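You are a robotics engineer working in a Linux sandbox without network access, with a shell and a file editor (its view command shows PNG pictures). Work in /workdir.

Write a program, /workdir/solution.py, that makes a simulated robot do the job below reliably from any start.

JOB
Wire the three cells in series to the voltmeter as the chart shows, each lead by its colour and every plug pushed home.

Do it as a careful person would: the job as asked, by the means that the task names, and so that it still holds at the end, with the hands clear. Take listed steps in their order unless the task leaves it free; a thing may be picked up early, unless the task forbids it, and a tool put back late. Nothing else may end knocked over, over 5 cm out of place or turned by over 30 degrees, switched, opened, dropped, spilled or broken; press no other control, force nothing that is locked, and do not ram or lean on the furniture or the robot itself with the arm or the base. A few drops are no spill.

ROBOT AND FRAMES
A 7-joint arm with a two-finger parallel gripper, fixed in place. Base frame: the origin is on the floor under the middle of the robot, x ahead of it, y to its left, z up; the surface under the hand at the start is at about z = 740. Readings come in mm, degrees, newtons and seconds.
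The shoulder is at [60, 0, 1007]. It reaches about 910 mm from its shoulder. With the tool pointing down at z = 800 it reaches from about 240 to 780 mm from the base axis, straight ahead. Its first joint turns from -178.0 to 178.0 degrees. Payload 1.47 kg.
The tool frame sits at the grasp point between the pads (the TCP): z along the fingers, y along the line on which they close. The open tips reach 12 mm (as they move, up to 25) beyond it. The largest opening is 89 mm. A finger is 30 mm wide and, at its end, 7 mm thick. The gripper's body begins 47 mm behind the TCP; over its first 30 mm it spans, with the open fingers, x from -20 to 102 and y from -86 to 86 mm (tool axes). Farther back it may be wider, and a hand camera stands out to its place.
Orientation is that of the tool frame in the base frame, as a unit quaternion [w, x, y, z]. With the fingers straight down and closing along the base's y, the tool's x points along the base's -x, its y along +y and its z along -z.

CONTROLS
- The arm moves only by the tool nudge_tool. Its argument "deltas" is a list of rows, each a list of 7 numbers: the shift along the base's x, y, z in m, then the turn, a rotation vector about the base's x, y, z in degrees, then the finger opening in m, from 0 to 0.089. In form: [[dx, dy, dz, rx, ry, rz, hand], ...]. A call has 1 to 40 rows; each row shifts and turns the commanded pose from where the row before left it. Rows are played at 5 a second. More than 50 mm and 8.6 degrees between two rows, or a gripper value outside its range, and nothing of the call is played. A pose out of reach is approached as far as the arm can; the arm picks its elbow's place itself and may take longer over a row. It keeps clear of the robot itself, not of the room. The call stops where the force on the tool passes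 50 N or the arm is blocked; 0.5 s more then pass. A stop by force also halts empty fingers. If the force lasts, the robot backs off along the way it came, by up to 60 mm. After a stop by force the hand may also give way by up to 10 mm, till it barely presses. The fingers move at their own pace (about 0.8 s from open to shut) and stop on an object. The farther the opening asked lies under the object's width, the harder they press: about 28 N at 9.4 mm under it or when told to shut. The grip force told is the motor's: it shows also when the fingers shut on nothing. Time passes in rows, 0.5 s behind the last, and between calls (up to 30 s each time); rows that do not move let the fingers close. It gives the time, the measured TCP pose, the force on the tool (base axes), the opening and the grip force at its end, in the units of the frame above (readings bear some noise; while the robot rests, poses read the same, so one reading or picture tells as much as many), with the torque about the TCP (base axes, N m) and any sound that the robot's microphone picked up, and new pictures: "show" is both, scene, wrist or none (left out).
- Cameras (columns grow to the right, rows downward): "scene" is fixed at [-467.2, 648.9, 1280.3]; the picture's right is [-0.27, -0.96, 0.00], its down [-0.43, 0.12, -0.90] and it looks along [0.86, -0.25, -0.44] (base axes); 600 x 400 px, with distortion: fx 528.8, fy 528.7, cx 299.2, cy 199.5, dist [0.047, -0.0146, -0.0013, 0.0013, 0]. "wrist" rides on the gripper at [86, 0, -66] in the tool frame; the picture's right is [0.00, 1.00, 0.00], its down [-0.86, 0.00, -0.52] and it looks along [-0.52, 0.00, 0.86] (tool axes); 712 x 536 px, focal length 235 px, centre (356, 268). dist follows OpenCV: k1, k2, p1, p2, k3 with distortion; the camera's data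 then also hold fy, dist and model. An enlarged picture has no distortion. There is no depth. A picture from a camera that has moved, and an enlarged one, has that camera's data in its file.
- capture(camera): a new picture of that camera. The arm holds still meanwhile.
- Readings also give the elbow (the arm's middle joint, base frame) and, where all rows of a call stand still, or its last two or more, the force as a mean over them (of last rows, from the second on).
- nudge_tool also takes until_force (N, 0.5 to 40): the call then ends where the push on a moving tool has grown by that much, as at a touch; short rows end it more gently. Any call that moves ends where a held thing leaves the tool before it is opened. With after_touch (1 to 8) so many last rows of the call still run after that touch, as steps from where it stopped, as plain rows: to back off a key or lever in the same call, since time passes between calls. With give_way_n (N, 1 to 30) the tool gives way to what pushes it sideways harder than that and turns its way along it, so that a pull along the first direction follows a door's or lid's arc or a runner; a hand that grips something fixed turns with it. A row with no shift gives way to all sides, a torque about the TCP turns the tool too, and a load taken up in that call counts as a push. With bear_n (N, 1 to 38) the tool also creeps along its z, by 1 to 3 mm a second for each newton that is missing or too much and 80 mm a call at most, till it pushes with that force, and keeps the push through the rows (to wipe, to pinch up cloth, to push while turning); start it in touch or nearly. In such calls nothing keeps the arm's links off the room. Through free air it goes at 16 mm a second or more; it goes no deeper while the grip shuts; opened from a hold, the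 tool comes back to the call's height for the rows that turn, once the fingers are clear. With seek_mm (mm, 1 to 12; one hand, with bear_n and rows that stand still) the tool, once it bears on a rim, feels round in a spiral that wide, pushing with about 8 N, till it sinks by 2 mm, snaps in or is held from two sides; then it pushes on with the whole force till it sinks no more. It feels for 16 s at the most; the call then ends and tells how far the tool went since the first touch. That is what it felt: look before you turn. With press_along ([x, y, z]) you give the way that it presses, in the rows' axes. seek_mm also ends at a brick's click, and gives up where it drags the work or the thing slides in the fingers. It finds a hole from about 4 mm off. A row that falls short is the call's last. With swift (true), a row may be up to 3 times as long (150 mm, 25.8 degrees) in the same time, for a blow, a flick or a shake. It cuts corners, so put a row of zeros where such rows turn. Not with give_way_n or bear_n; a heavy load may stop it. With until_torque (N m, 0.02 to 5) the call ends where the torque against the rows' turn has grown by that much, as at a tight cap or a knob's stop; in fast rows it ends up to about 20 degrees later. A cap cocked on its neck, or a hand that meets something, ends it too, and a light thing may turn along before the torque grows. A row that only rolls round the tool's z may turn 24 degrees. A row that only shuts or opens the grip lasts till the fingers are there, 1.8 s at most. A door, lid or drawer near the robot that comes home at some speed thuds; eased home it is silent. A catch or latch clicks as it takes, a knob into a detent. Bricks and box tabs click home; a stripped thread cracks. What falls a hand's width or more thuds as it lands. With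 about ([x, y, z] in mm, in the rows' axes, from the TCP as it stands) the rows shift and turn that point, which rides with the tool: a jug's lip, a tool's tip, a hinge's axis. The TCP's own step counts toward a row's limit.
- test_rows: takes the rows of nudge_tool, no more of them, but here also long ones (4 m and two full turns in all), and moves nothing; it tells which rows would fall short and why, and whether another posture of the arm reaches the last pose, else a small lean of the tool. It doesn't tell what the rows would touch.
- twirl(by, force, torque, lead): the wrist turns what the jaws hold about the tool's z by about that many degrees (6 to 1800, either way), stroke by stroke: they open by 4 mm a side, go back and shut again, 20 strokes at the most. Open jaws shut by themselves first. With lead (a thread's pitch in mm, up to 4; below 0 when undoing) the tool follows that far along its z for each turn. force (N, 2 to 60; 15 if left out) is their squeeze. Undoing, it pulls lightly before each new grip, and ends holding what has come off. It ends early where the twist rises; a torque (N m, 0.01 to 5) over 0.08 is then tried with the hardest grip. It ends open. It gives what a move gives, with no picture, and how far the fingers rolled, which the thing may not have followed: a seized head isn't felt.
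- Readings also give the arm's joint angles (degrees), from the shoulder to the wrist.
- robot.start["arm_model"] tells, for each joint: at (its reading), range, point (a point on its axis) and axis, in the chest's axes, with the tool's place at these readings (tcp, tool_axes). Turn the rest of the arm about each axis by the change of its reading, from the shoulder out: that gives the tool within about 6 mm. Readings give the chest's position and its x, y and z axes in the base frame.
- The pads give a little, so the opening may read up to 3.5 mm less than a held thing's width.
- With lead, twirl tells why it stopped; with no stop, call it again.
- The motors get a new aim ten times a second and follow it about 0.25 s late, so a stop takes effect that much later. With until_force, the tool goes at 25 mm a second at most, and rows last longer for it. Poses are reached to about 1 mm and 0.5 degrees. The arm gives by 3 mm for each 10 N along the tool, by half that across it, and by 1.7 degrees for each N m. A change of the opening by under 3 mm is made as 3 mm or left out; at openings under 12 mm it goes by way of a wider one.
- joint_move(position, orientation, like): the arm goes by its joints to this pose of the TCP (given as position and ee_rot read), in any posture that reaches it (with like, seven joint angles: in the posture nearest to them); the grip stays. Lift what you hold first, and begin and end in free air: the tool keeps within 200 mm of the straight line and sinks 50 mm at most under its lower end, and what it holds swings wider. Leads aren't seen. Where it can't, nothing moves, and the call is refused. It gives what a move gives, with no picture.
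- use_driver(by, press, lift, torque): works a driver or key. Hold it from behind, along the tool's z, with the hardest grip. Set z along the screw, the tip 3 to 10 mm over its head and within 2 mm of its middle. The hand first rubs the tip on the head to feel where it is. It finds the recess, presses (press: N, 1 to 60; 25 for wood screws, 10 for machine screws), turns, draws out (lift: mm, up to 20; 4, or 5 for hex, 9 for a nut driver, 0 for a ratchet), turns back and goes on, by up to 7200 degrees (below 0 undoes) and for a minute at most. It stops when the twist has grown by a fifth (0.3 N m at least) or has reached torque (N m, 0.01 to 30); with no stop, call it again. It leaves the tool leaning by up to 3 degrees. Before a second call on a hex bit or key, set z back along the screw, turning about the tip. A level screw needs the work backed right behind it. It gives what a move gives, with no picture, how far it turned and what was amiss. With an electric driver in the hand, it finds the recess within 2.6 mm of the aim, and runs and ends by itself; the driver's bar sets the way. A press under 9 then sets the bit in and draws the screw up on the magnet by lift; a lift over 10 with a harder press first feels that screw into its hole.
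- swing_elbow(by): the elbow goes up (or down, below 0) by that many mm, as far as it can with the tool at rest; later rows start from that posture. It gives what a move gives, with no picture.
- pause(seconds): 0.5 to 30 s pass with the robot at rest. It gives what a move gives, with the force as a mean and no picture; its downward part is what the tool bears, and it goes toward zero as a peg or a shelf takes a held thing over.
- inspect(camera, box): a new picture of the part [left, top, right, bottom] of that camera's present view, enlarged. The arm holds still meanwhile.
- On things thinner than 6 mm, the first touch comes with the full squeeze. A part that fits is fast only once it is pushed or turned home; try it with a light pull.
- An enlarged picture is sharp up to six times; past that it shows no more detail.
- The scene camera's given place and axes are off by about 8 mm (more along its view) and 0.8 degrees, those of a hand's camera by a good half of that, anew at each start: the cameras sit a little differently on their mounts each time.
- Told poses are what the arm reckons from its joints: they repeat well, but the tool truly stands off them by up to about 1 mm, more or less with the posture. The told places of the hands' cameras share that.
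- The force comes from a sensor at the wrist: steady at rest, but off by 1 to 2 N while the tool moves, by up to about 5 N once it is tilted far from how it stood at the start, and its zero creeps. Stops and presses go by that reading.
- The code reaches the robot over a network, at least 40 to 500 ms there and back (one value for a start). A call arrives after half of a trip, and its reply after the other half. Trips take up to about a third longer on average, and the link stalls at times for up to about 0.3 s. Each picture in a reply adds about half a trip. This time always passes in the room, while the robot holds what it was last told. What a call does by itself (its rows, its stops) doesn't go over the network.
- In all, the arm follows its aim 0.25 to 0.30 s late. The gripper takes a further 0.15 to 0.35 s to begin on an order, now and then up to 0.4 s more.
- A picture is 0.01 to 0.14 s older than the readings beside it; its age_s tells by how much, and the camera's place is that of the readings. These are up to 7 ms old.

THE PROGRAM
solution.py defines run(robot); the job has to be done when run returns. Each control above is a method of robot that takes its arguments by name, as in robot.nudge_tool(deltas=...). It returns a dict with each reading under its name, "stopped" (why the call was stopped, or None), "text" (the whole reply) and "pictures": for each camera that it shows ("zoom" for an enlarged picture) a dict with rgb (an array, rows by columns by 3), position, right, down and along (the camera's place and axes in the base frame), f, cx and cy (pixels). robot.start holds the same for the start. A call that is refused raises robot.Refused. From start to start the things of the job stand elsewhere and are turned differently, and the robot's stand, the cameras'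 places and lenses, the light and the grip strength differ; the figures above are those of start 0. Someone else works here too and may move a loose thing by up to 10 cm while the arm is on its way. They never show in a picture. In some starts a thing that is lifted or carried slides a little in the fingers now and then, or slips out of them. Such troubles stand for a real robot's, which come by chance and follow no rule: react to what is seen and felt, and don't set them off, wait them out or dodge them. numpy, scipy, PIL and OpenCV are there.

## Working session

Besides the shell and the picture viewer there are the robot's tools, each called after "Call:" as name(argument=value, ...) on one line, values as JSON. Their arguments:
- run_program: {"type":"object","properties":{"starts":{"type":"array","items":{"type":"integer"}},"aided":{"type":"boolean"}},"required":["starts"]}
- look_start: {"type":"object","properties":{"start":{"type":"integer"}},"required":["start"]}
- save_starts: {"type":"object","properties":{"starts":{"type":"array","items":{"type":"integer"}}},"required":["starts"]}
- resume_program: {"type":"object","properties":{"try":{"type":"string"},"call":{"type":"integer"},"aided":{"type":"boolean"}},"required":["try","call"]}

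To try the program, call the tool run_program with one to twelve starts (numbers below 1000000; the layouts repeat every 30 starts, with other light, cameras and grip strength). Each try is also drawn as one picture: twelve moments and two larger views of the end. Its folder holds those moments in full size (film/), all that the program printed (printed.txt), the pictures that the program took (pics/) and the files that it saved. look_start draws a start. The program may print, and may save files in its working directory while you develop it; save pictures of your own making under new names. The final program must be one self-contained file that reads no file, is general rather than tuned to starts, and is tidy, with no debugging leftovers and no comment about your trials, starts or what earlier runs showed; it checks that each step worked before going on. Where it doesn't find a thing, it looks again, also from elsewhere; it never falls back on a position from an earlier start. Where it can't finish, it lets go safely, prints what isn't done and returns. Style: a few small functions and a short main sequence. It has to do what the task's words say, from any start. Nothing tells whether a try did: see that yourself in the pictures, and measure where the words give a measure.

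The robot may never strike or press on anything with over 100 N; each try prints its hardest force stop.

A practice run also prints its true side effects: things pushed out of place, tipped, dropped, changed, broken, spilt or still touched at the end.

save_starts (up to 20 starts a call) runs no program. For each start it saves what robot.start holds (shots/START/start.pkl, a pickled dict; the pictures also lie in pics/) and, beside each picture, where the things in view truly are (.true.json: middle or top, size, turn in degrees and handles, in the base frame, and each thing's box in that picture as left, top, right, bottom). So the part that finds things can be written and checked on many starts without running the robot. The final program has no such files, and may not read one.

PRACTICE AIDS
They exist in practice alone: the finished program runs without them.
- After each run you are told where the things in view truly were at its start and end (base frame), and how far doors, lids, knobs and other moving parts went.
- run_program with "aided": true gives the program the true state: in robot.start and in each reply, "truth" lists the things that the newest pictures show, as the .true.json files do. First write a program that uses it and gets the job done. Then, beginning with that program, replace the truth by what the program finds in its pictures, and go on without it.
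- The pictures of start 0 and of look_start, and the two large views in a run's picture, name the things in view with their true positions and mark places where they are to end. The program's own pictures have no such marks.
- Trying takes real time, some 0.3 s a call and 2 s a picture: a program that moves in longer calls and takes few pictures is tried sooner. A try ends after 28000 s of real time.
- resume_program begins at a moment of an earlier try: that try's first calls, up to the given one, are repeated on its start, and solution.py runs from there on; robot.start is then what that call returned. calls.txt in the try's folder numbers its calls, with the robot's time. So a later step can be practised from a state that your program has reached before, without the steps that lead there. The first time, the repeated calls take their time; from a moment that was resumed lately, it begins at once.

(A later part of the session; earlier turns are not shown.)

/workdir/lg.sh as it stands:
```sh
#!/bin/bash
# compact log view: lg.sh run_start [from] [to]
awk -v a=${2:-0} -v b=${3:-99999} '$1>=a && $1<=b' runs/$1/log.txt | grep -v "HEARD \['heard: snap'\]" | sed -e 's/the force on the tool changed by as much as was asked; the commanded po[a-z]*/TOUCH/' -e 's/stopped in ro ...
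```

```bash
cd /workdir && ls runs/014_start3/pics | head -30; cat mont.py; cat t_sur.py; cat lib.py
```

```text
000_scene.json
000_scene.png
000_wrist.json
000_wrist.png
003_wrist.json
003_wrist.png
006_zoom.json
006_zoom.png
008_wrist.json
008_wrist.png
010_wrist.json
010_wrist.png
013_wrist.json
013_wrist.png
015_wrist.json
015_wrist.png
019_wrist.json
019_wrist.png
022_wrist.json
022_wrist.png
024_wrist.json
024_wrist.png
026_wrist.json
026_wrist.png
029_wrist.json
029_wrist.png
032_wrist.json
032_wrist.png
035_wrist.json
035_wrist.png
import sys,numpy as np
from PIL import Image
# usage: mont.py out cols [-r] [-s scale] files...
a=sys.argv[1:]; out=a.pop(0); cols=int(a.pop(0)); rot=False; sc=1
while a[0].startswith('-'):
    o=a.pop(0)
    if o=='-r': rot=True
    if o=='-s': sc=float(a.pop(0))
ims=[Image.open(f).convert('RGB') for f in a]
if rot: ims=[i.rotate(180) if ('wrist' in f or 'zoom' in f) else i for i,f in zip(ims,a)]
ims=[i.resize((int(i.width*sc),int(i.height*sc)),Image.LANCZOS) for i in ims]
w=max(i.width for i in ims);h=max(i.height for i in ims)
M=Image.new('RGB',(w*cols,h*((len(ims)+cols-1)//cols)))
from PIL import ImageDraw
for k,i in enumerate(ims):
    ImageDraw.Draw(i).text((3,3),a[k].split('/')[-1],fill=(255,0,255))
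    M.paste(i,(k%cols*w,k//cols*h))
M.save(out)
from lib import *
import re
def cal(run):
    l=[l for l in open(f'runs/{run}/log.txt') if ' cal ' in l][-1]
    x=np.array(re.search(r'\[(.*?)\]',l).group(1).split(),float); return Board(*x[:3]),x[3:]
if __name__=='__main__':
    run=sys.argv[1]; b,m=cal(run); ims=[]
    for n in sys.argv[2:]:
        v=View(load(f'runs/{run}/pics/{n}_wrist'),m); s=Sight(v,b,set()); u=int(b.local(v.eye)[0])
        grid=b.world(np.stack(np.meshgrid(np.arange(u-300,u+300),np.arange(BENCH_EDGE,120),7),-1)[:,:,0])
        print(n,[(p.colour[:3],*b.local(p.middle)[:2].astype(int).tolist(),round(float(p.fit),2)) for c in CHART for p in s.plugs(c,grid)])
        ims.append(np.hstack([v.picture['rgb'],(np.dstack([s.shades['black']]*3)*255).astype(np.uint8)])[:330])
    Image.fromarray(np.vstack(ims)).save('v/a.png')
import pickle,sys,glob,json,time
for _f in sorted(glob.glob('/workdir/src/[a-y]_*.py')): exec(''.join(l for l in open(_f) if '#DEV' not in l))
from tri import load
from PIL import Image
np.set_printoptions(precision=2,suppress=True,linewidth=200)
```

View /workdir/runs/014_start3/film.png

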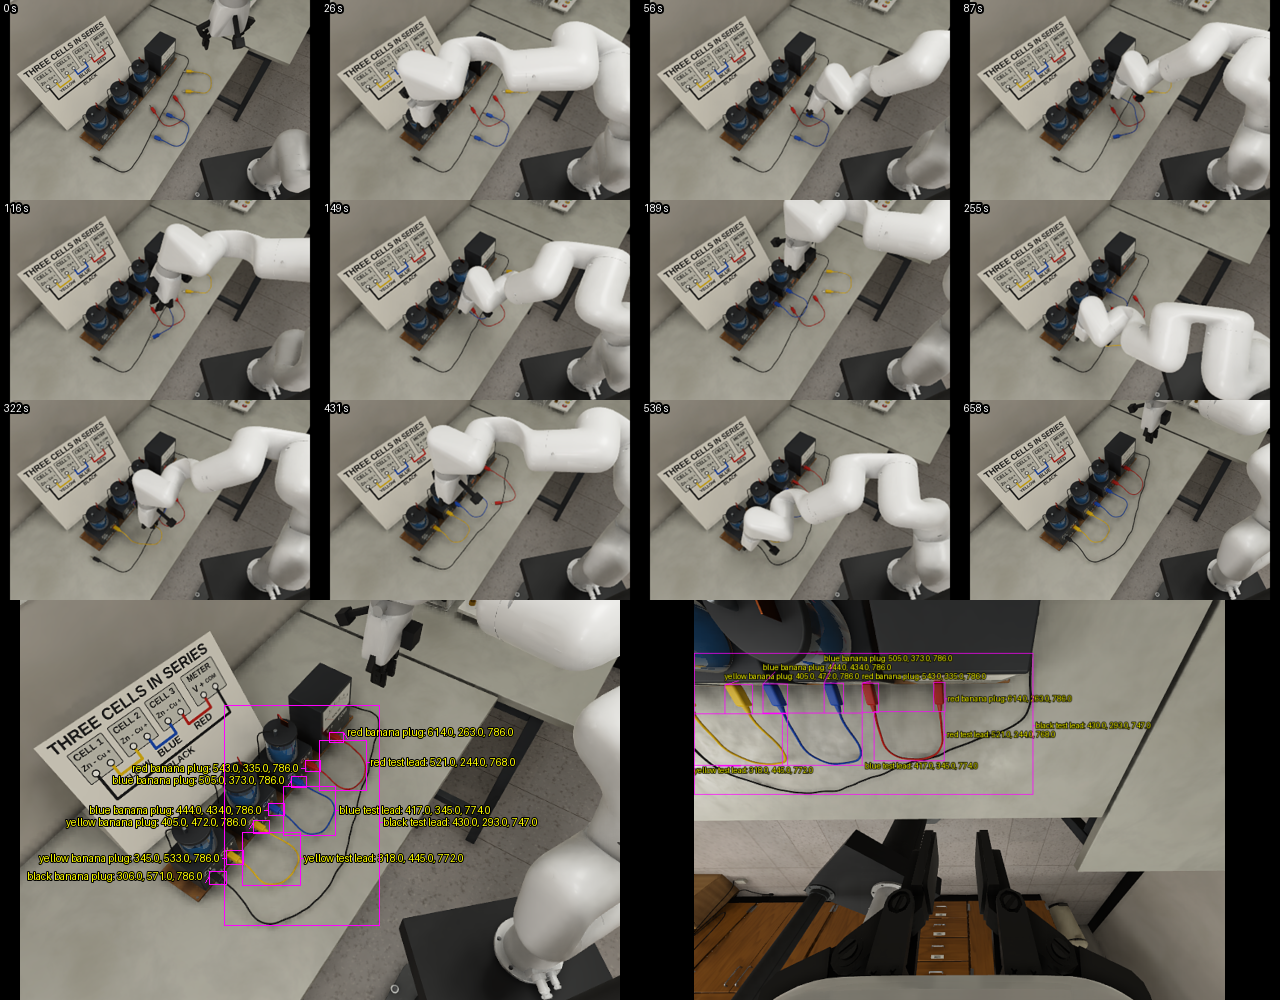

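```bash
cd /workdir && python3 mont.py v/a.png 3 -s 0.8 runs/014_start3/pics/{019,022,024,026,029,032}_wrist.png; ./lg.sh 014_start3 13 28
```

```text
 13 15s cal [312.2 578. 45.1 -0.2 0.2 -0.3 2.7 -5.1 1.6] [7, 6, 3, 4, 3] 0.08
 13 15s cal [312.4 578.1 45.1 -0.2 0.2 -0.4 2.8 -5.1 1.7] [7, 6, 3, 3, 3] 0.06
 15 22s swing like [15 18 0 85 0 78 -30] got [18 18 -3 84 1 78 -30] 
 17 26s swing like [70 13 0 92 0 76 25] got [68 13 2 91 0 76 25] 
 19 28s swing like [43 3 0 104 0 73 -2] got [50 3 -8 104 1 74 -3] 
 20 28s REFUSED joint_move it found no way there; nothing moved
 22 34s swing like [29 8 -3 97 0 74 161] got [29 8 -3 97 0 74 160] 
 24 42s swing like [43 6 18 100 -2 74 -164] got [35 6 26 101 -3 74 -163] 
 26 48s swing like [74 39 0 51 0 89 29] got [74 40 0 51 0 90 29] 
 27 48s SURVEY 7 46 bla(-87,-11,10) 0.77 blu(124,-162,8) 0.78 blu(242,-145,8) 0.77 red(227,-71,-25) 0.77 red(337,-121,-25) 0.76 yel(399,-152,29) 0.74 yel(503,-92,30) 0.74
 27 48s opts Zn3:s+3.2 Cu2:s-3.4 Zn1:s-4.3 Cu1:s+4.5 Cu1:l+5.2 Zn1:c-6.2 Zn2:s+6.4 V+:s+7.2 Cu3:s-10.5
 27 48s TASK blue [242. -145.] side 1 -> Zn3 cost 3.23 grip 0.00
 28 52s swing like [44 -20 -3 134 7 53 149] got [40 -20 0 134 8 53 148] 
```

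View /workdir/v/a.png

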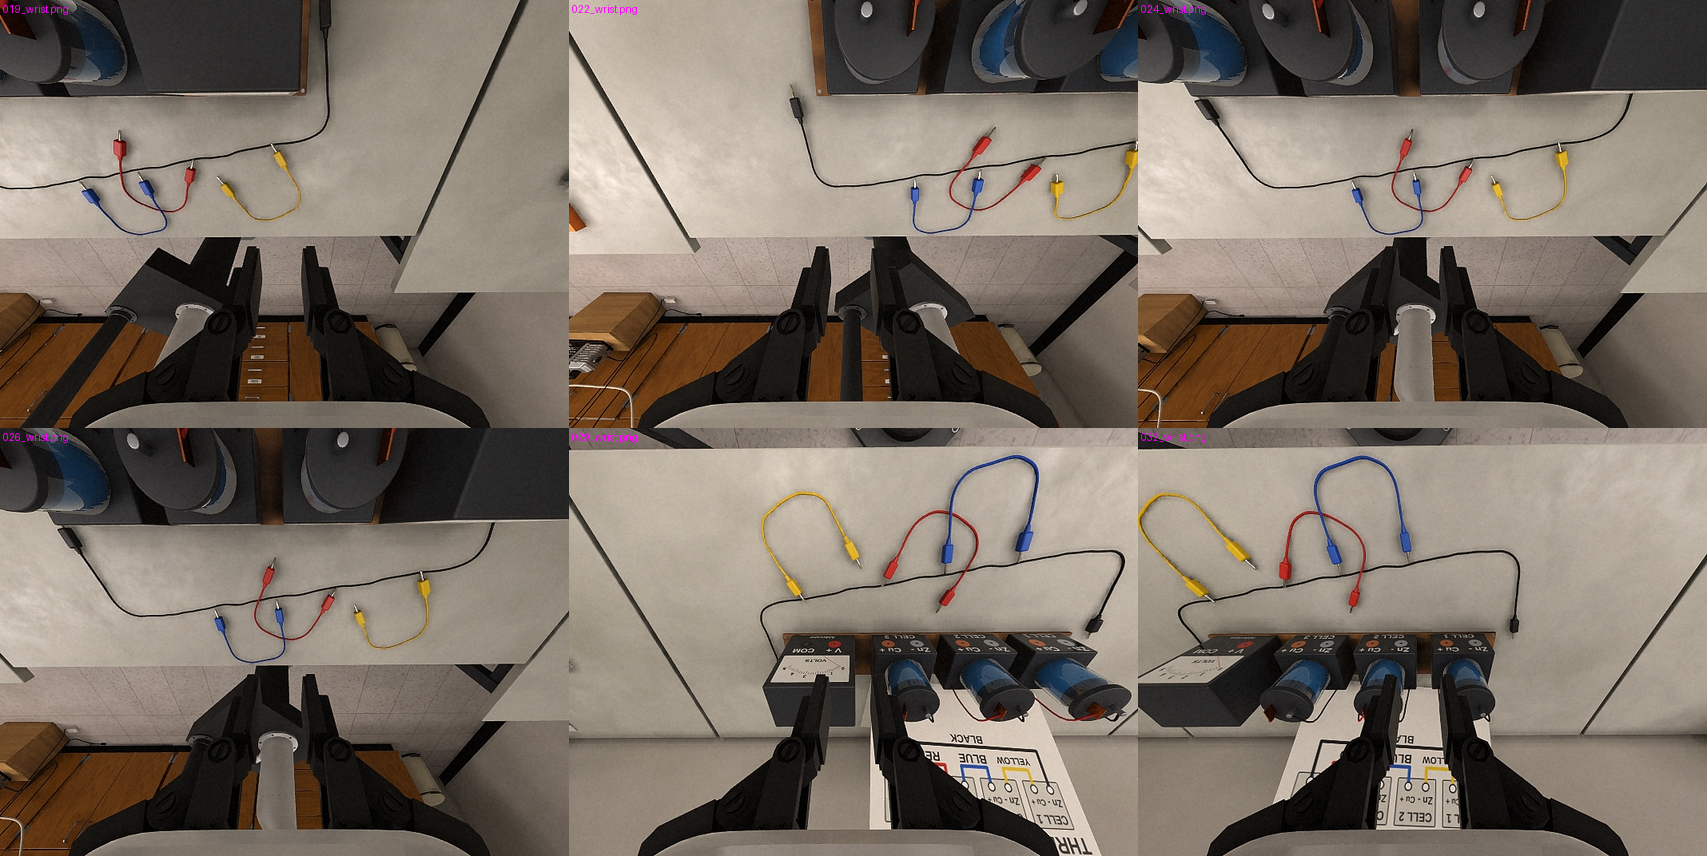

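```bash
cd /workdir && for s in 27; do echo == $s; W=190 ./lg.sh 014_start$s | grep -E "SURVEY|TASK|opts|LAY|HEARD|move|grip|hover" | grep -v "REFUSED"| grep -v "TOUCH left \[-\?[0-9]*\.[0-9]* -\?[0-9]*\.[0-9]* -\?[0-2]\.[0-9]*\] F" | head -120; done
```

```text
== 27
 18 23s SURVEY 2 10 bla(-183,61,-9) 0.62 bla(467,-48,-10) 0.66 blu(-4,-99,-19) 0.64 blu(110,-139,-20) 0.59 red(164,-76,-36) 0.62 red(263,-146,-38) 0.60 yel(396,-72,-10) 0.71 yel(514,-94,-11)
 18 23s opts COM:s+0.4 Zn1:s-0.7 Cu1:l+5.1 Zn3:l-5.9 V+:l-6.4 Cu3:l-8.5 Cu1:s-10.3 Zn3:s-12.9 Zn2:s-14.6 Cu2:s-15.0 V+:s-16.5 Cu3:s-17.6
 18 23s TASK black [467. -48.] side 1 -> COM cost 0.45 grip 0.15
 21 29s hover 0.63 roll 0 [-2.9 3.4 0. ] 2.58 <-0.1,0.6,0,2> clutter 0.00
 24 36s grip 14.00 [0.1, 0.1, 0.4] [0.4 0.7 -1.6]
 46 82s SURVEY 2 9 bla(-183,61,-9) 0.63 blu(-4,-99,-20) 0.64 blu(110,-139,-21) 0.59 red(164,-77,-36) 0.63 red(262,-147,-38) 0.61 yel(397,-72,-10) 0.70 yel(514,-95,-11) 0.65
 46 82s opts Zn1:s-0.7 Cu1:l+5.1 Zn3:l-5.9 V+:l-6.4 Cu3:l-8.5 Cu1:s-10.2 Zn3:s-12.8 V+:s-13.3 Cu3:s-14.4 Cu2:s-14.9 Zn2:s-15.1
 46 82s TASK black [-183. 61.] side -1 -> Zn1 cost 0.66 grip 0.27
 49 90s hover 0.83 roll 0 [-3.4 3.9 0. ] 0.06 <-0.6,0.0,0,-0> clutter 0.00
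 52 96s grip 14.00 [0.0, -0.2, 0.6] [-0.2 0.1 -0.1]
 75 155s SURVEY 2 8 blu(-4,-99,-18) 0.65 blu(110,-139,-20) 0.57 red(164,-76,-36) 0.63 red(263,-146,-37) 0.61 yel(397,-72,-10) 0.69 yel(514,-94,-11) 0.66
 75 155s opts Cu1:l+5.1 Zn3:l-6.0 V+:l-6.4 Cu3:l-8.5 Cu1:s-10.3 Zn3:s-13.0 V+:s-13.4 Cu3:s-14.4 Zn2:s-15.1 Cu2:s-16.3
 75 155s TASK yellow [397. -72.] side 1 -> LAY cost 5.14 grip 0.03
 78 164s hover 0.91 roll 0 [-2.8 2.8 0. ] -0.98 <-0.8,0.1,0,0> clutter 0.00
 81 170s grip 14.00 [-0.3, -0.2, 0.3] [-0.3 0. -0.5]
 82 173s LAY [108.4 -104.8 30.5] 29.70
 91 206s SURVEY 2 9 blu(-3,-99,-20) 0.63 blu(111,-139,-20) 0.60 red(165,-77,-37) 0.61 red(263,-147,-40) 0.58 yel(103,-89,30) 0.70 yel(347,-109,-57) 0.69
 91 206s opts Zn3:l-6.1 V+:s-6.6 V+:l-6.9 Cu3:s-7.3 Cu3:l-8.6 Cu1:s-10.6 Zn2:s-10.6 Zn3:s-13.0 Cu2:s-16.3
 91 206s TASK blue [111. -139.] side -1 -> LAY cost 6.06 grip 0.71
 94 212s hover 0.91 roll 0 [-1.9 2.4 0. ] 1.27 <-0.4,0.4,0,1> clutter 1.29
 97 218s grip 14.00 [-0.1, 0.2, 0.1] [1. -0.9 -1. ]
 98 221s LAY [219.8 -107. 30.5] -0.56
107 249s SURVEY 2 8 blu(39,-107,41) 0.62 blu(223,-88,-2) 0.68 red(165,-76,-34) 0.65 red(263,-148,-41) 0.58 yel(156,-56,104) 0.67 yel(328,-108,-50) 0.65
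107 249s opts Cu1:c+6.8 V+:s-7.0 V+:c-7.1 V+:l-7.3 Cu3:s-8.0 Cu3:l-9.2 Zn2:s-10.1 Zn3:s-12.9 Cu2:s-15.4 Cu1:s-inf
107 249s TASK yellow [156. -56.] cord side 1 -> LAY cost 6.76 grip 0.76
112 262s grip 0.00 [-0.1, -0.2, 0.2] [-0.1 -0.5 2.2]
113 263s LAY [100. -229.5 29. ] 0.00
115 274s move SHORT left [-17. -18.3 -15.5] F [0.2, -0.1, 0.0] J [160 26 -81 148 47 33 175] o 0.00 ["out of reach, approached as far as the arm can: row 1 (row 1: the arm would meet the robo
117 276s move SHORT left [0.9 0.1 155.4] F [-0.2, 0.0, 0.0] J [161 26 -81 148 47 33 175] o 25.90 ["out of reach, approached as far as the arm can: row 1 (row 1: the arm would meet the robot'
118 278s move row 4: TOUCH left [-1.1 -0.3 -12.7] F [-1.4, -1.0, 3.4] J [154 27 -73 147 51 31 173] o 25.90 
121 283s move SHORT left [0.4 0.4 160.1] F [-0.1, 0.0, 0.1] J [159 26 -79 148 48 32 175] o 25.90 ["out of reach, approached as far as the arm can: row 2 (row 2: the arm would meet the robot'
122 284s move row 3: TOUCH left [0.4 0.4 -17.4] F [-0.9, -0.7, 2.3] J [154 27 -73 147 50 31 174] o 25.90 
125 289s move SHORT left [0.3 -0.2 155.6] F [-0.3, -0.1, 0.0] J [161 26 -81 148 47 33 176] o 25.90 ["out of reach, approached as far as the arm can: row 2 (row 2: the arm would meet the robo
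126 290s move row 4: TOUCH left [-0.5 -0.3 -13.2] F [-0.9, -0.5, 2.1] J [154 27 -73 147 50 31 174] o 25.90 
129 295s move SHORT left [0.7 0.4 226.4] F [0.3, -0.2, -0.2] J [160 26 -80 148 47 33 176] o 25.90 ["out of reach, approached as far as the arm can: row 1 (row 1: the arm would meet the robot
133 302s SURVEY 2 10 blu(44,-108,32) 0.64 blu(223,-87,-6) 0.66 red(165,-76,-34) 0.46 red(263,-147,-36) 0.63 yel(145,-53,19) 0.67 yel(332,-106,-39) 0.65
133 302s opts Cu1:s-5.1 V+:s-6.2 Cu3:c-6.3 V+:l-6.4 Zn2:s-10.2 Zn3:s-12.5 Cu3:s-14.0 Cu2:s-14.2 Cu3:l-15.3
133 302s TASK yellow [145. -53.] side -1 -> Cu1 cost 5.07 grip 1.14
136 310s hover 0.82 roll 0 [2.5 3. 0. ] -7.03 <1.7,-0.7,-3,-3> clutter 1.97
138 314s move row 8: TOUCH left [-0.3 -0.8 -9.4] F [-0.1, 0.0, -0.1] J [34 18 24 136 -30 14 -153] o 25.90 
138 314s grip 25.90 [-0.1, 0.0, -0.1] [0.3 0.8 9.4]
144 330s SURVEY 2 10 blu(44,-108,31) 0.63 blu(223,-87,-5) 0.65 red(165,-75,-34) 0.45 red(263,-147,-37) 0.61 yel(145,-53,20) 0.67 yel(332,-106,-40) 0.65
144 330s opts V+:s-6.3 Cu3:c-6.3 Cu1:c+6.5 V+:l-6.5 Cu1:s-7.6 Zn2:s-10.2 Zn3:s-12.6 Cu3:s-13.0 Cu3:l-14.2 Cu2:s-14.2
144 330s TASK red [263. -147.] side -1 -> V+ cost 6.25 grip 0.44
147 337s hover 0.91 roll 0 [-3. 2.6 0. ] 1.86 <-0.9,0.3,0,0> clutter 0.28
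150 343s grip 14.00 [0.0, -0.1, 0.5] [0.2 -1.2 -1. ]
165 381s SURVEY 2 7 blu(47,-108,34) 0.62 blu(253,-95,-12) 0.65 red(220,-115,57) 0.56 yel(175,-106,25) 0.68 yel(341,-108,-6) 0.56
165 381s opts Cu3:s+3.7 Cu1:s-4.1 Cu1:l+5.3 Cu3:c+6.3 Zn2:c-7.6 Cu3:l+7.8 Zn2:s-9.3 Cu2:s-19.0 Zn3:s-20.0
165 381s TASK red [220. -115.] side 1 -> Cu3 cost 3.75 grip 2.45
168 387s hover 0.86 roll 0 [2.3 2.6 0. ] -0.87 <-3.0,-0.9,0,1> clutter 2.68
170 391s move row 8: TOUCH left [-0. -1.1 -5.6] F [-0.1, -0.2, 1.1] J [52 8 -2 146 36 20 95] o 25.90 
171 393s grip 0.00 [-0.3, -0.3, 1.9] [-0.9 0.7 6.1]
178 408s SURVEY 2 10 blu(48,-109,35) 0.62 blu(259,-87,-20) 0.64 red(217,-115,81) 0.60 yel(175,-107,22) 0.66 yel(341,-109,-6) 0.61
178 408s opts Cu1:s-4.0 Cu3:s+4.6 Cu1:l+5.4 Cu3:c+6.4 Zn2:c-7.4 Cu3:l+8.7 Zn2:s-9.0 Cu2:s-19.0 Zn3:s-19.1
178 408s TASK yellow [175. -107.] side -1 -> Cu1 cost 4.03 grip 0.19
181 417s hover 0.90 roll 0 [-0.4 2.9 0. ] 0.66 <-1.4,-0.7,0,0> clutter 0.95
184 423s grip 14.00 [0.0, 0.1, -0.1] [0.1 -0.2 -0.6]
186 431s move SHORT left [-17.4 14.5 0.2] F [0.1, 0.0, -0.5] J [175 -56 -93 125 -61 70 -116] o 14.00 ['out of reach, approached as far as the arm can: row 10 (row 10: joint 1 at its end (1 i
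186 431s LAY [142.7 -106.8 30.5] 9.16
188 438s move row 10: TOUCH left [0.7 -0.6 -3.2] F [0.2, 0.2, 0.6] J [162 -58 -100 137 -89 53 -114] o 14.00 
195 455s SURVEY 2 11 blu(48,-109,35) 0.62 blu(257,-87,-23) 0.67 red(216,-112,75) 0.57 yel(142,-86,-5) 0.66 yel(320,-119,-63) 0.54
195 455s opts Cu1:s-3.1 Cu3:s+4.8 Cu3:c-6.9 Cu3:l+8.8 Zn2:s-10.9 Cu2:s-11.1 Zn3:s-11.4
195 455s TASK yellow [142. -86.] side -1 -> Cu1 cost 3.10 grip 0.14
198 462s hover 0.91 roll 0 [-2.5 2.6 0. ] -0.27 <-0.8,0.6,0,1> clutter 0.01
201 468s grip 14.00 [-0.2, 0.1, 0.0] [0.7 -0.2 -0.9]
208 482s move row 6: TOUCH left [7.6 8.2 1. ] F [0.0, -0.4, 0.2] J [66 20 4 124 -19 24 -139] o 14.00 
223 514s SURVEY 2 8 blu(48,-109,36) 0.62 blu(247,-86,-18) 0.66 red(211,-112,78) 0.59 yel(303,-116,-63) 0.59
223 514s opts Zn2:s-2.6 Cu3:c-6.8 Zn2:l-6.8 Cu3:s+8.6 Cu3:l+10.0 Zn3:s-18.8 Cu2:s-19.2
223 514s TASK yellow [303. -116.] side -1 -> Zn2 cost 2.61 grip 1.47
226 520s hover 0.73 roll 0 [-4.2 1.6 0. ] -2.47 <-1.1,0.9,0,-2> clutter 2.50
229 526s grip 14.30 [0.2, 2.1, 2.4] [1.3 1. 0.5]
231 531s LAY [282.9 -123.3 33. ] -65.48
250 575s SURVEY 7 24 blu(53,-109,34) 0.69 blu(234,-74,-12) 0.71 yel(302,-110,-78) 0.67
250 575s opts Zn2:s-4.2 Zn2:c+6.8 Zn2:l-8.3 Zn3:s-9.7 Cu2:s-11.1
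250 575s TASK yellow [302. -110.] side -1 -> Zn2 cost 4.15 grip 0.60
253 581s hover 0.73 roll 0 [-2.8 0.5 0. ] 3.50 <0.1,1.2,-1,1> clutter 1.85
256 588s grip 14.30 [-0.5, 0.6, -0.2] [-0.4 -0.1 -0.1]
258 593s move row 4: TOUCH left [-92. 67.7 -1. ] F [2.8, -0.9, -1.1] J [44 1 8 142 -18 34 -102] o 14.00 
258 593s LAY [283.1 -114.2 33. ] -74.70
269 616s SURVEY 3 11 blu(63,-109,37) 0.63 blu(234,-53,-8) 0.69 red(206,-112,96) 0.46 yel(303,-107,-84) 0.70
269 616s opts Zn2:s-6.3 Cu3:c-6.8 Zn2:c+9.2 Zn2:l-10.5 Cu3:s+15.3 Cu3:l+16.7 Zn3:s-17.5 Cu2:s-19.5
269 616s TASK yellow [303. -107.] side -1 -> Zn2 cost 6.27 grip 0.25
272 622s hover 0.71 roll 0 [-2.1 0.7 0. ] 2.32 <-0.5,1.7,-1,1> clutter 1.68
275 628s grip 14.00 [-0.5, 1.1, 0.3] [0.2 0.2 -0.7]
277 634s LAY [283.6 -108.9 33. ] -81.87
296 678s SURVEY 7 19 blu(63,-109,38) 0.69 blu(226,-50,5) 0.71 yel(304,-104,-87) 0.68
296 678s opts Zn2:c+6.8 Zn2:s-8.7 Zn3:s-9.0 Cu2:s-11.9 Zn2:l-12.9
296 678s TASK yellow [304. -104.] cord side 1 -> LAY cost 6.81 grip 0.80
301 690s grip 1.90 [-0.4, 0.5, -0.2] [-0.6 0.2 -0.3]
302 691s LAY [140. -237.5 29. ] 0.00
303 694s LAY [160.6 -107.7 27.5] 68.84
312 714s SURVEY 2 8 blu(66,-108,32) 0.64 blu(222,-50,12) 0.73 red(208,-108,94) 0.63 yel(295,-86,-55) 0.67
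312 714s opts Cu3:s+5.0 Cu3:c-6.9 Zn2:s-9.2 Cu3:l+9.7 Zn2:c+11.8 Zn2:l-13.4 Zn3:s+18.6 Cu2:s-22.1
312 714s TASK red [208. -108.] side 1 -> Cu3 cost 5.02 grip 1.99
315 721s hover 0.75 roll 0 [2.2 0.4 0. ] 1.36 <-2.6,-1.0,-1,0> clutter 2.72
317 726s move row 8: TOUCH left [-1.1 0.2 -3. ] F [-0.3, 0.1, 1.0] J [46 15 2 134 27 34 65] o 26.50 
318 727s grip 14.00 [-0.9, 0.0, 0.6] [0. -0.5 3.3]
343 780s move SHORT left [10.5 11. 7.5] F [-19.5, -19.1, -1.0] J [43 17 -5 126 5 29 170] o 14.00 []
344 782s move SHORT left [-11.1 -11.4 -8.4] F [0.0, 0.5, -0.3] J [43 12 -4 132 5 24 169] o 14.00 []
346 786s LAY [359.3 -107. 30.5] -2.29
348 793s move row 10: TOUCH left [-0.3 0.4 -7.4] F [-0.1, 0.3, 0.3] J [39 10 -2 148 16 7 158] o 14.00 
355 810s SURVEY 2 7 blu(150,-87,53) 0.65 blu(402,-139,-115) 0.63 red(361,-101,2) 0.47 yel(272,-143,-78) 0.67
355 810s opts Cu3:s+3.0 Zn2:s-4.1 Cu2:c+6.4 Zn2:c+6.5 Cu3:c+6.5 Zn2:l-8.3 Zn3:s-9.2 Cu2:s+12.3
355 810s TASK red [361. -101.] side 1 -> Cu3 cost 3.04 grip 1.96
358 817s hover 0.82 roll 0 [-1.3 2.9 0. ] -0.31 <-1.0,-0.0,0,1> clutter 2.25
360 821s move row 8: TOUCH left [0.2 0. -5.9] F [-0.1, 0.5, 0.6] J [33 8 3 150 16 8 153] o 25.90 
361 824s grip 0.00 [-0.4, 0.6, 0.3] [-0.4 -0. 6.1]
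368 841s SURVEY 2 6 blu(159,-93,44) 0.65 blu(400,-142,-126) 0.60 red(358,-91,0) 0.57 yel(272,-143,-76) 0.68
368 841s opts Zn2:s-4.0 Cu3:s+4.6 Zn3:c+6.5 Zn2:c+6.5 Cu2:c+6.6 Cu3:c+6.6 Zn2:l-8.2 Zn3:s-11.1 Cu2:s+12.3
368 841s TASK yellow [272. -143.] side -1 -> Zn2 cost 4.05 grip 0.45
371 847s hover 0.91 roll 0 [-4. 1.9 0. ] 1.74 <-0.6,1.4,0,-0> clutter 1.02
374 853s grip 14.00 [-0.3, 0.5, -0.2] [0. -0.1 -0.1]
396 901s SURVEY 2 6 blu(109,-107,38) 0.62 blu(323,-136,-122) 0.60 red(295,-80,8) 0.67
396 901s opts Cu3:s+3.7 Zn3:c+6.3 Cu2:c+6.5 Cu3:c-6.6 Cu3:l+7.8 Zn3:s-13.0 Cu2:s+20.1
396 901s TASK red [295. -80.] side 1 -> Cu3 cost 3.73 grip 0.23
399 909s hover 0.70 roll 45 [-2.3 2.9 2.9] 1.72 <-2.2,0.6,1,4> clutter 1.92
402 915s grip 14.00 [-0.3, 0.4, 0.1] [0.1 -0.9 0. ]
405 921s LAY [359.3 -107. 30.5] -2.29
407 928s move row 10: TOUCH left [-0.3 1.2 -5.2] F [-0.5, 0.1, 1.2] J [34 11 2 148 15 7 159] o 14.00 
414 945s SURVEY 2 4 blu(123,-102,74) 0.64 blu(381,-146,-135) 0.61 red(363,-86,-6) 0.60
```

View /workdir/runs/014_start27/film.png

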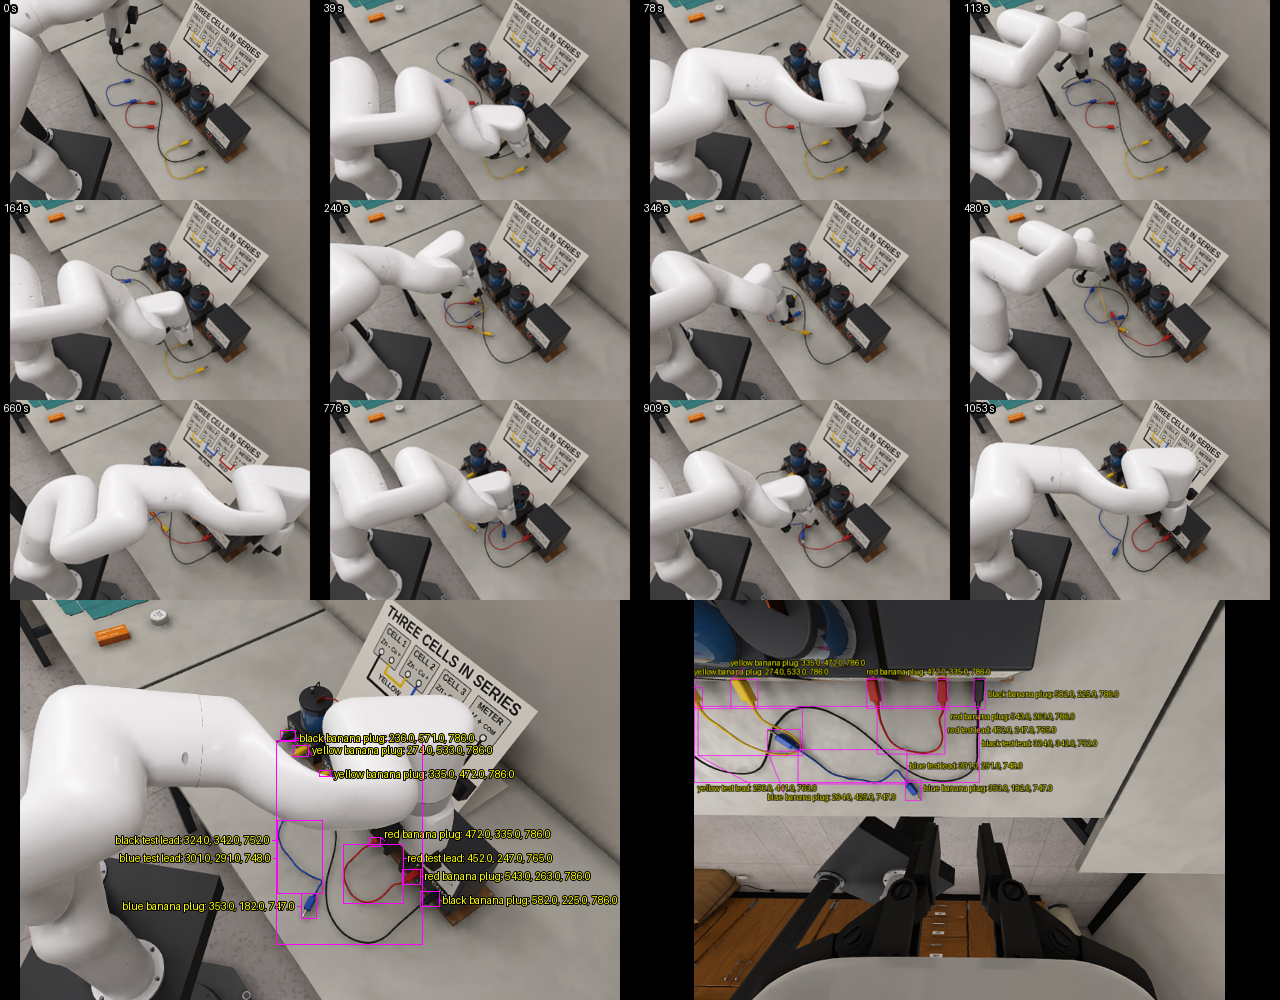

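```bash
cd /workdir && for s in 14 5 1; do echo == $s; W=170 ./lg.sh 014_start$s | grep -E "SURVEY|TASK|LAY|HEARD" | sed -e 's/ 0\.[0-9][0-9]//g' -e 's/SURVEY//' | awk '{$2=""; print}'; done; grep -h "leaves\|left the\|slip" runs/01[34]*/log.txt | head
```

```text
== 14
23  5 30 bla(-77,65,-3) bla(582,32,-6) blu(-22,-105,-4) blu(98,-114,-5) red(174,-42,1) red(295,-40,1) yel(242,-95,19) yel(35
23  TASK red [295. -40.] side 1 -> V+ cost 2.90 grip
49  5 27 bla(-74,41,-166) bla(582,32,-6) blu(-21,-105,-4) blu(98,-114,-5) red(232,-89,43) yel(266,-100,14) yel(357,-56,18)
49  TASK red [232. -89.] side 1 -> Cu3 cost 2.07 grip 1.10
65  5 23 bla(-75,41,-167) bla(582,32,-5) blu(-22,-105,-4) blu(98,-114,-5) red(229,-92,54) yel(268,-96,10) yel(357,-56,19)
65  TASK red [229. -92.] side 1 -> Cu3 cost 4.05 grip
81  5 26 bla(-78,64,-3) bla(582,32,-5) blu(-22,-105,-4) blu(98,-114,-4) red(231,-93,53) yel(269,-96,10) yel(357,-56,18)
81  TASK blue [98. -114.] side -1 -> LAY cost 5.04 grip
88  LAY [179.3 -157. 30.5] -2.26
102  5 28 bla(-77,62,6) bla(583,32,-7) blu(-8,-100,38) blu(191,-123,-12) red(230,-93,53) yel(269,-95,10) yel(357,-56,19)
102  TASK yellow [269. -95.] side -1 -> Cu1 cost 4.84 grip 1.56
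142  5 18 bla(-77,62,4) bla(582,32,-5) blu(-8,-100,38) blu(193,-110,-17) red(226,-93,53) yel(279,-106,-56)
142  TASK yellow [279. -106.] side -1 -> Zn2 cost 4.42 grip 1.70
164  5 22 bla(-77,62,6) bla(582,32,-6) blu(-7,-100,38) blu(192,-105,-16) red(212,-100,73) yel(279,-100,-71)
164  TASK red [212. -100.] side 1 -> Cu3 cost 5.79 grip
197  5 15 bla(-77,62,5) bla(582,32,-7) blu(-8,-100,38) blu(191,-104,-16) yel(277,-99,-72)
197  TASK yellow [277. -99.] cord side 1 -> LAY cost 6.71 grip
203  LAY [80. -221.5 29. ]
204  LAY [152.9 -125.5 27.5] 72.28
220  6 22 bla(-76,62,2) bla(582,32,-7) blu(-8,-100,38) blu(192,-100,-18) yel(273,-155,-96)
220  TASK yellow [273. -155.] side -1 -> Zn2 cost grip
253  5 8 bla(-77,62,6) bla(582,32,-6) blu(-8,-100,38) blu(191,-100,-17)
253  TASK blue [191. -100.] side -1 -> Zn3 cost 2.81 grip
279  5 9 bla(-77,62,5) bla(582,32,-8) blu(123,-178,74)
279  TASK blue [123. -178.] side 1 -> Cu2 cost grip
312  5 4 bla(-76,61,6) bla(582,32,-7)
312  TASK black [-76. 61.] cord side -1 -> LAY cost 6.64 grip
318  LAY [-0. -213.5 29. ]
332  5 3 bla(-10,-89,1) bla(583,32,-6)
332  TASK black [-10. -89.] side -1 -> Zn1 cost grip
365  5 2 bla(582,32,-6)
365  TASK black [582. 32.] cord side -1 -> LAY cost 6.80 grip
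371  LAY [-0. -237.5 29. ]
381  2 1 bla(79,-110,1)
381  TASK black [79. -110.] cord side -1 -> LAY cost 6.23 grip
387  LAY [-0. -149.5 29. ]
396  2 1 bla(3,-89,-3)
396  TASK black [3. -89.] cord side -1 -> LAY cost 6.37 grip
402  LAY [-0. -215.5 29. ]
411  2 1 bla(-4,-140,-1)
411  TASK black [-4. -140.] cord side -1 -> LAY cost 6.16 grip
417  LAY [20. -241.5 29. ]
426  2 1 bla(20,-190,-3)
426  TASK black [20. -190.] side -1 -> LAY cost 5.12 grip
433  LAY [63.8 -206.6 30.5] 12.79
442  2 1 bla(61,-192,15)
442  TASK black [61. -192.] side 1 -> COM cost grip
451  LAY [107. -205.5 30.5] 24.19
452  LAY [63.7 -207.4 30.5] 13.30
461  2 2 bla(60,-193,16)
461  TASK black [60. -193.] side 1 -> COM cost 3.07 grip
470  LAY [107. -205.5 30.5] 24.19
== 5
18  2 11 bla(-87,43,12) bla(558,38,4) blu(-46,-77,-23) blu(61,-125,-25) red(203,-36,-1) red(323,-36,-0) yel(382,-29,-25) yel
18  TASK blue [61. -125.] side -1 -> Zn3 cost 3.76 grip
39  2 9 bla(-87,43,13) bla(558,38,5) blu(73,-132,73) red(204,-37,-1) red(323,-36,0) yel(382,-29,-25) yel(492,-79,-23)
39  TASK blue [73. -132.] side 1 -> Cu2 cost 2.19 grip
52  2 9 bla(-86,43,7) bla(558,37,4) blu(77,-55,43) red(204,-36,-1) red(323,-36,1) yel(382,-29,-26) yel(492,-79,-25)
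52  TASK blue [77. -55.] side 1 -> Cu2 cost 1.93 grip
73  2 7 bla(-78,37,7) bla(558,37,5) red(203,-37,-2) red(324,-36,-0) yel(383,-29,-25) yel(492,-79,-24)
73  TASK yellow [492. -79.] side -1 -> Zn2 cost 5.37 grip
113  5 22 bla(-78,37,6) bla(560,35,6) red(204,-36,1) red(324,-37,-0) yel(320,-104,-54)
113  TASK yellow [320. -104.] side -1 -> Cu1 cost grip
141  LAY [142.3 -156.8 30.5] 7.80
151  2 8 bla(-78,37,4) bla(558,38,4) red(203,-36,-1) red(323,-36,0) yel(144,-139,-25)
151  TASK yellow [144. -139.] side -1 -> Cu1 cost 1.49 grip 1.34
174  3 6 bla(-78,36,3) bla(557,45,4) red(204,-36,-1) red(324,-36,-0)
174  TASK black [-78. 36.] cord side -1 -> LAY cost 6.37 grip
180  LAY [-0. -173.5 29. ]
189  2 6 bla(-6,-90,-0) bla(558,34,5) red(203,-36,-2) red(323,-36,-0)
189  TASK black [-6. -90.] side -1 -> Zn1 cost grip
210  2 5 bla(558,38,7) red(204,-35,-1) red(323,-36,0)
210  TASK red [323. -36.] cord side 1 -> LAY cost 6.33 grip
216  LAY [420. -141.5 29. ]
225  2 3 bla(557,45,6) red(255,-76,29) red(419,-89,-1)
225  TASK red [419. -89.] side 1 -> V+ cost 2.53 grip
246  2 4 bla(554,-0,11) red(305,-134,38)
246  TASK red [305. -134.] side 1 -> Cu3 cost 5.27 grip 4.92
267  2 1 bla(554,-1,10)
267  TASK black [554. -1.] cord side 1 -> LAY cost 6.22 grip
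273  LAY [500. -149.5 29. ]
284  3 1 bla(498,-91,12)
284  TASK black [498. -91.] side 1 -> COM cost grip
== 1
18  2 12 bla(-69,-67,1) bla(589,-50,-2) blu(-28,-82,-19) blu(86,-117,-20) red(278,-62,-2) red(397,-64,-1) yel(246,-73,-2) ye
18  TASK black [589. -50.] side 1 -> COM cost grip
39  2 11 bla(-69,-67,0) blu(-27,-82,-20) blu(86,-117,-19) red(278,-62,-2) red(397,-64,-1) yel(246,-73,-1) yel(363,-78,-0)
39  TASK black [-69. -67.] side -1 -> Zn1 cost grip
60  2 11 blu(-28,-82,-20) blu(86,-117,-20) red(278,-62,-1) red(397,-64,-1) yel(246,-73,-2) yel(363,-78,-0)
60  TASK red [397. -64.] side 1 -> V+ cost 2.83 grip
81  2 9 blu(-28,-82,-19) blu(86,-117,-20) red(288,-70,20) yel(246,-73,-0) yel(366,-70,2)
81  TASK red [288. -70.] side 1 -> Cu3 cost grip
116  2 6 blu(-28,-82,-20) blu(86,-117,-21) yel(246,-74,6) yel(390,-81,-7)
116  TASK yellow [246. -74.] side 1 -> LAY cost 5.06 grip
123  LAY [145.1 -106.2 30.5] 17.31
132  2 4 blu(-28,-82,-19) blu(86,-117,-21) yel(139,-91,29) yel(366,-81,-45)
132  TASK blue [86. -117.] side -1 -> Zn3 cost 2.96 grip
153  2 5 blu(97,-140,69) yel(139,-91,29) yel(366,-81,-45)
153  TASK blue [97. -140.] side 1 -> Cu2 cost 1.03 grip
174  2 2 yel(139,-91,30) yel(365,-81,-44)
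174  TASK yellow [139. -91.] side -1 -> Cu1 cost 4.00 grip
181  LAY [147. -103.8 33. ] 30.03
190  2 4 yel(144,-95,-11) yel(247,-94,18)
190  TASK yellow [144. -95.] side -1 -> Cu1 cost 4.69 grip
212  2 1 yel(206,-105,-37)
212  TASK yellow [206. -105.] cord side -1 -> LAY cost 6.35 grip
218  LAY [140. -165.5 29. ]
227  2 1 yel(199,-115,-53)
227  TASK yellow [199. -115.] cord side -1 -> LAY cost 6.38 grip
233  LAY [140. -223.5 29. ]
234  LAY [138.3 -174.3 27.5] -37.76
243  2 2 yel(194,-122,-59)
243  TASK yellow [194. -122.] side -1 -> Zn2 cost 8.34 grip 8.11
```

```bash
cd /workdir && cat lay.py | head -30; ls shots | tr '\n' ' '; ls shots/0 shots/0/pics
```

```text
import json,numpy as np
for s in range(30):
    T={}
    for cam in ('scene','wrist'):
        for t in json.load(open(f'shots/{s}/pics/000_{cam}.true.json'))['things']:
            T[(t['name'],tuple(t['centre']))]=t
    print(s,' | '.join(f"{t['name'][:3]} {t['centre'][0]:.0f},{t['centre'][1]:.0f},{t['centre'][2]:.0f} y{t['yaw']:.0f} t{t['tilt']}" for t in T.values() if 'plug' in t['name']), set(t['name'] for t in T.values() if 'plug' not in t['name'] and 'lead' not in t['name']))
0 1 10 11 12 13 14 15 16 17 18 19 2 20 21 22 23 24 25 26 27 28 29 3 4 5 6 7 8 9 shots/0:
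pics
start.pkl

shots/0/pics:
000_scene.json
000_scene.png
000_scene.true.json
000_wrist.json
000_wrist.png
000_wrist.true.json
```

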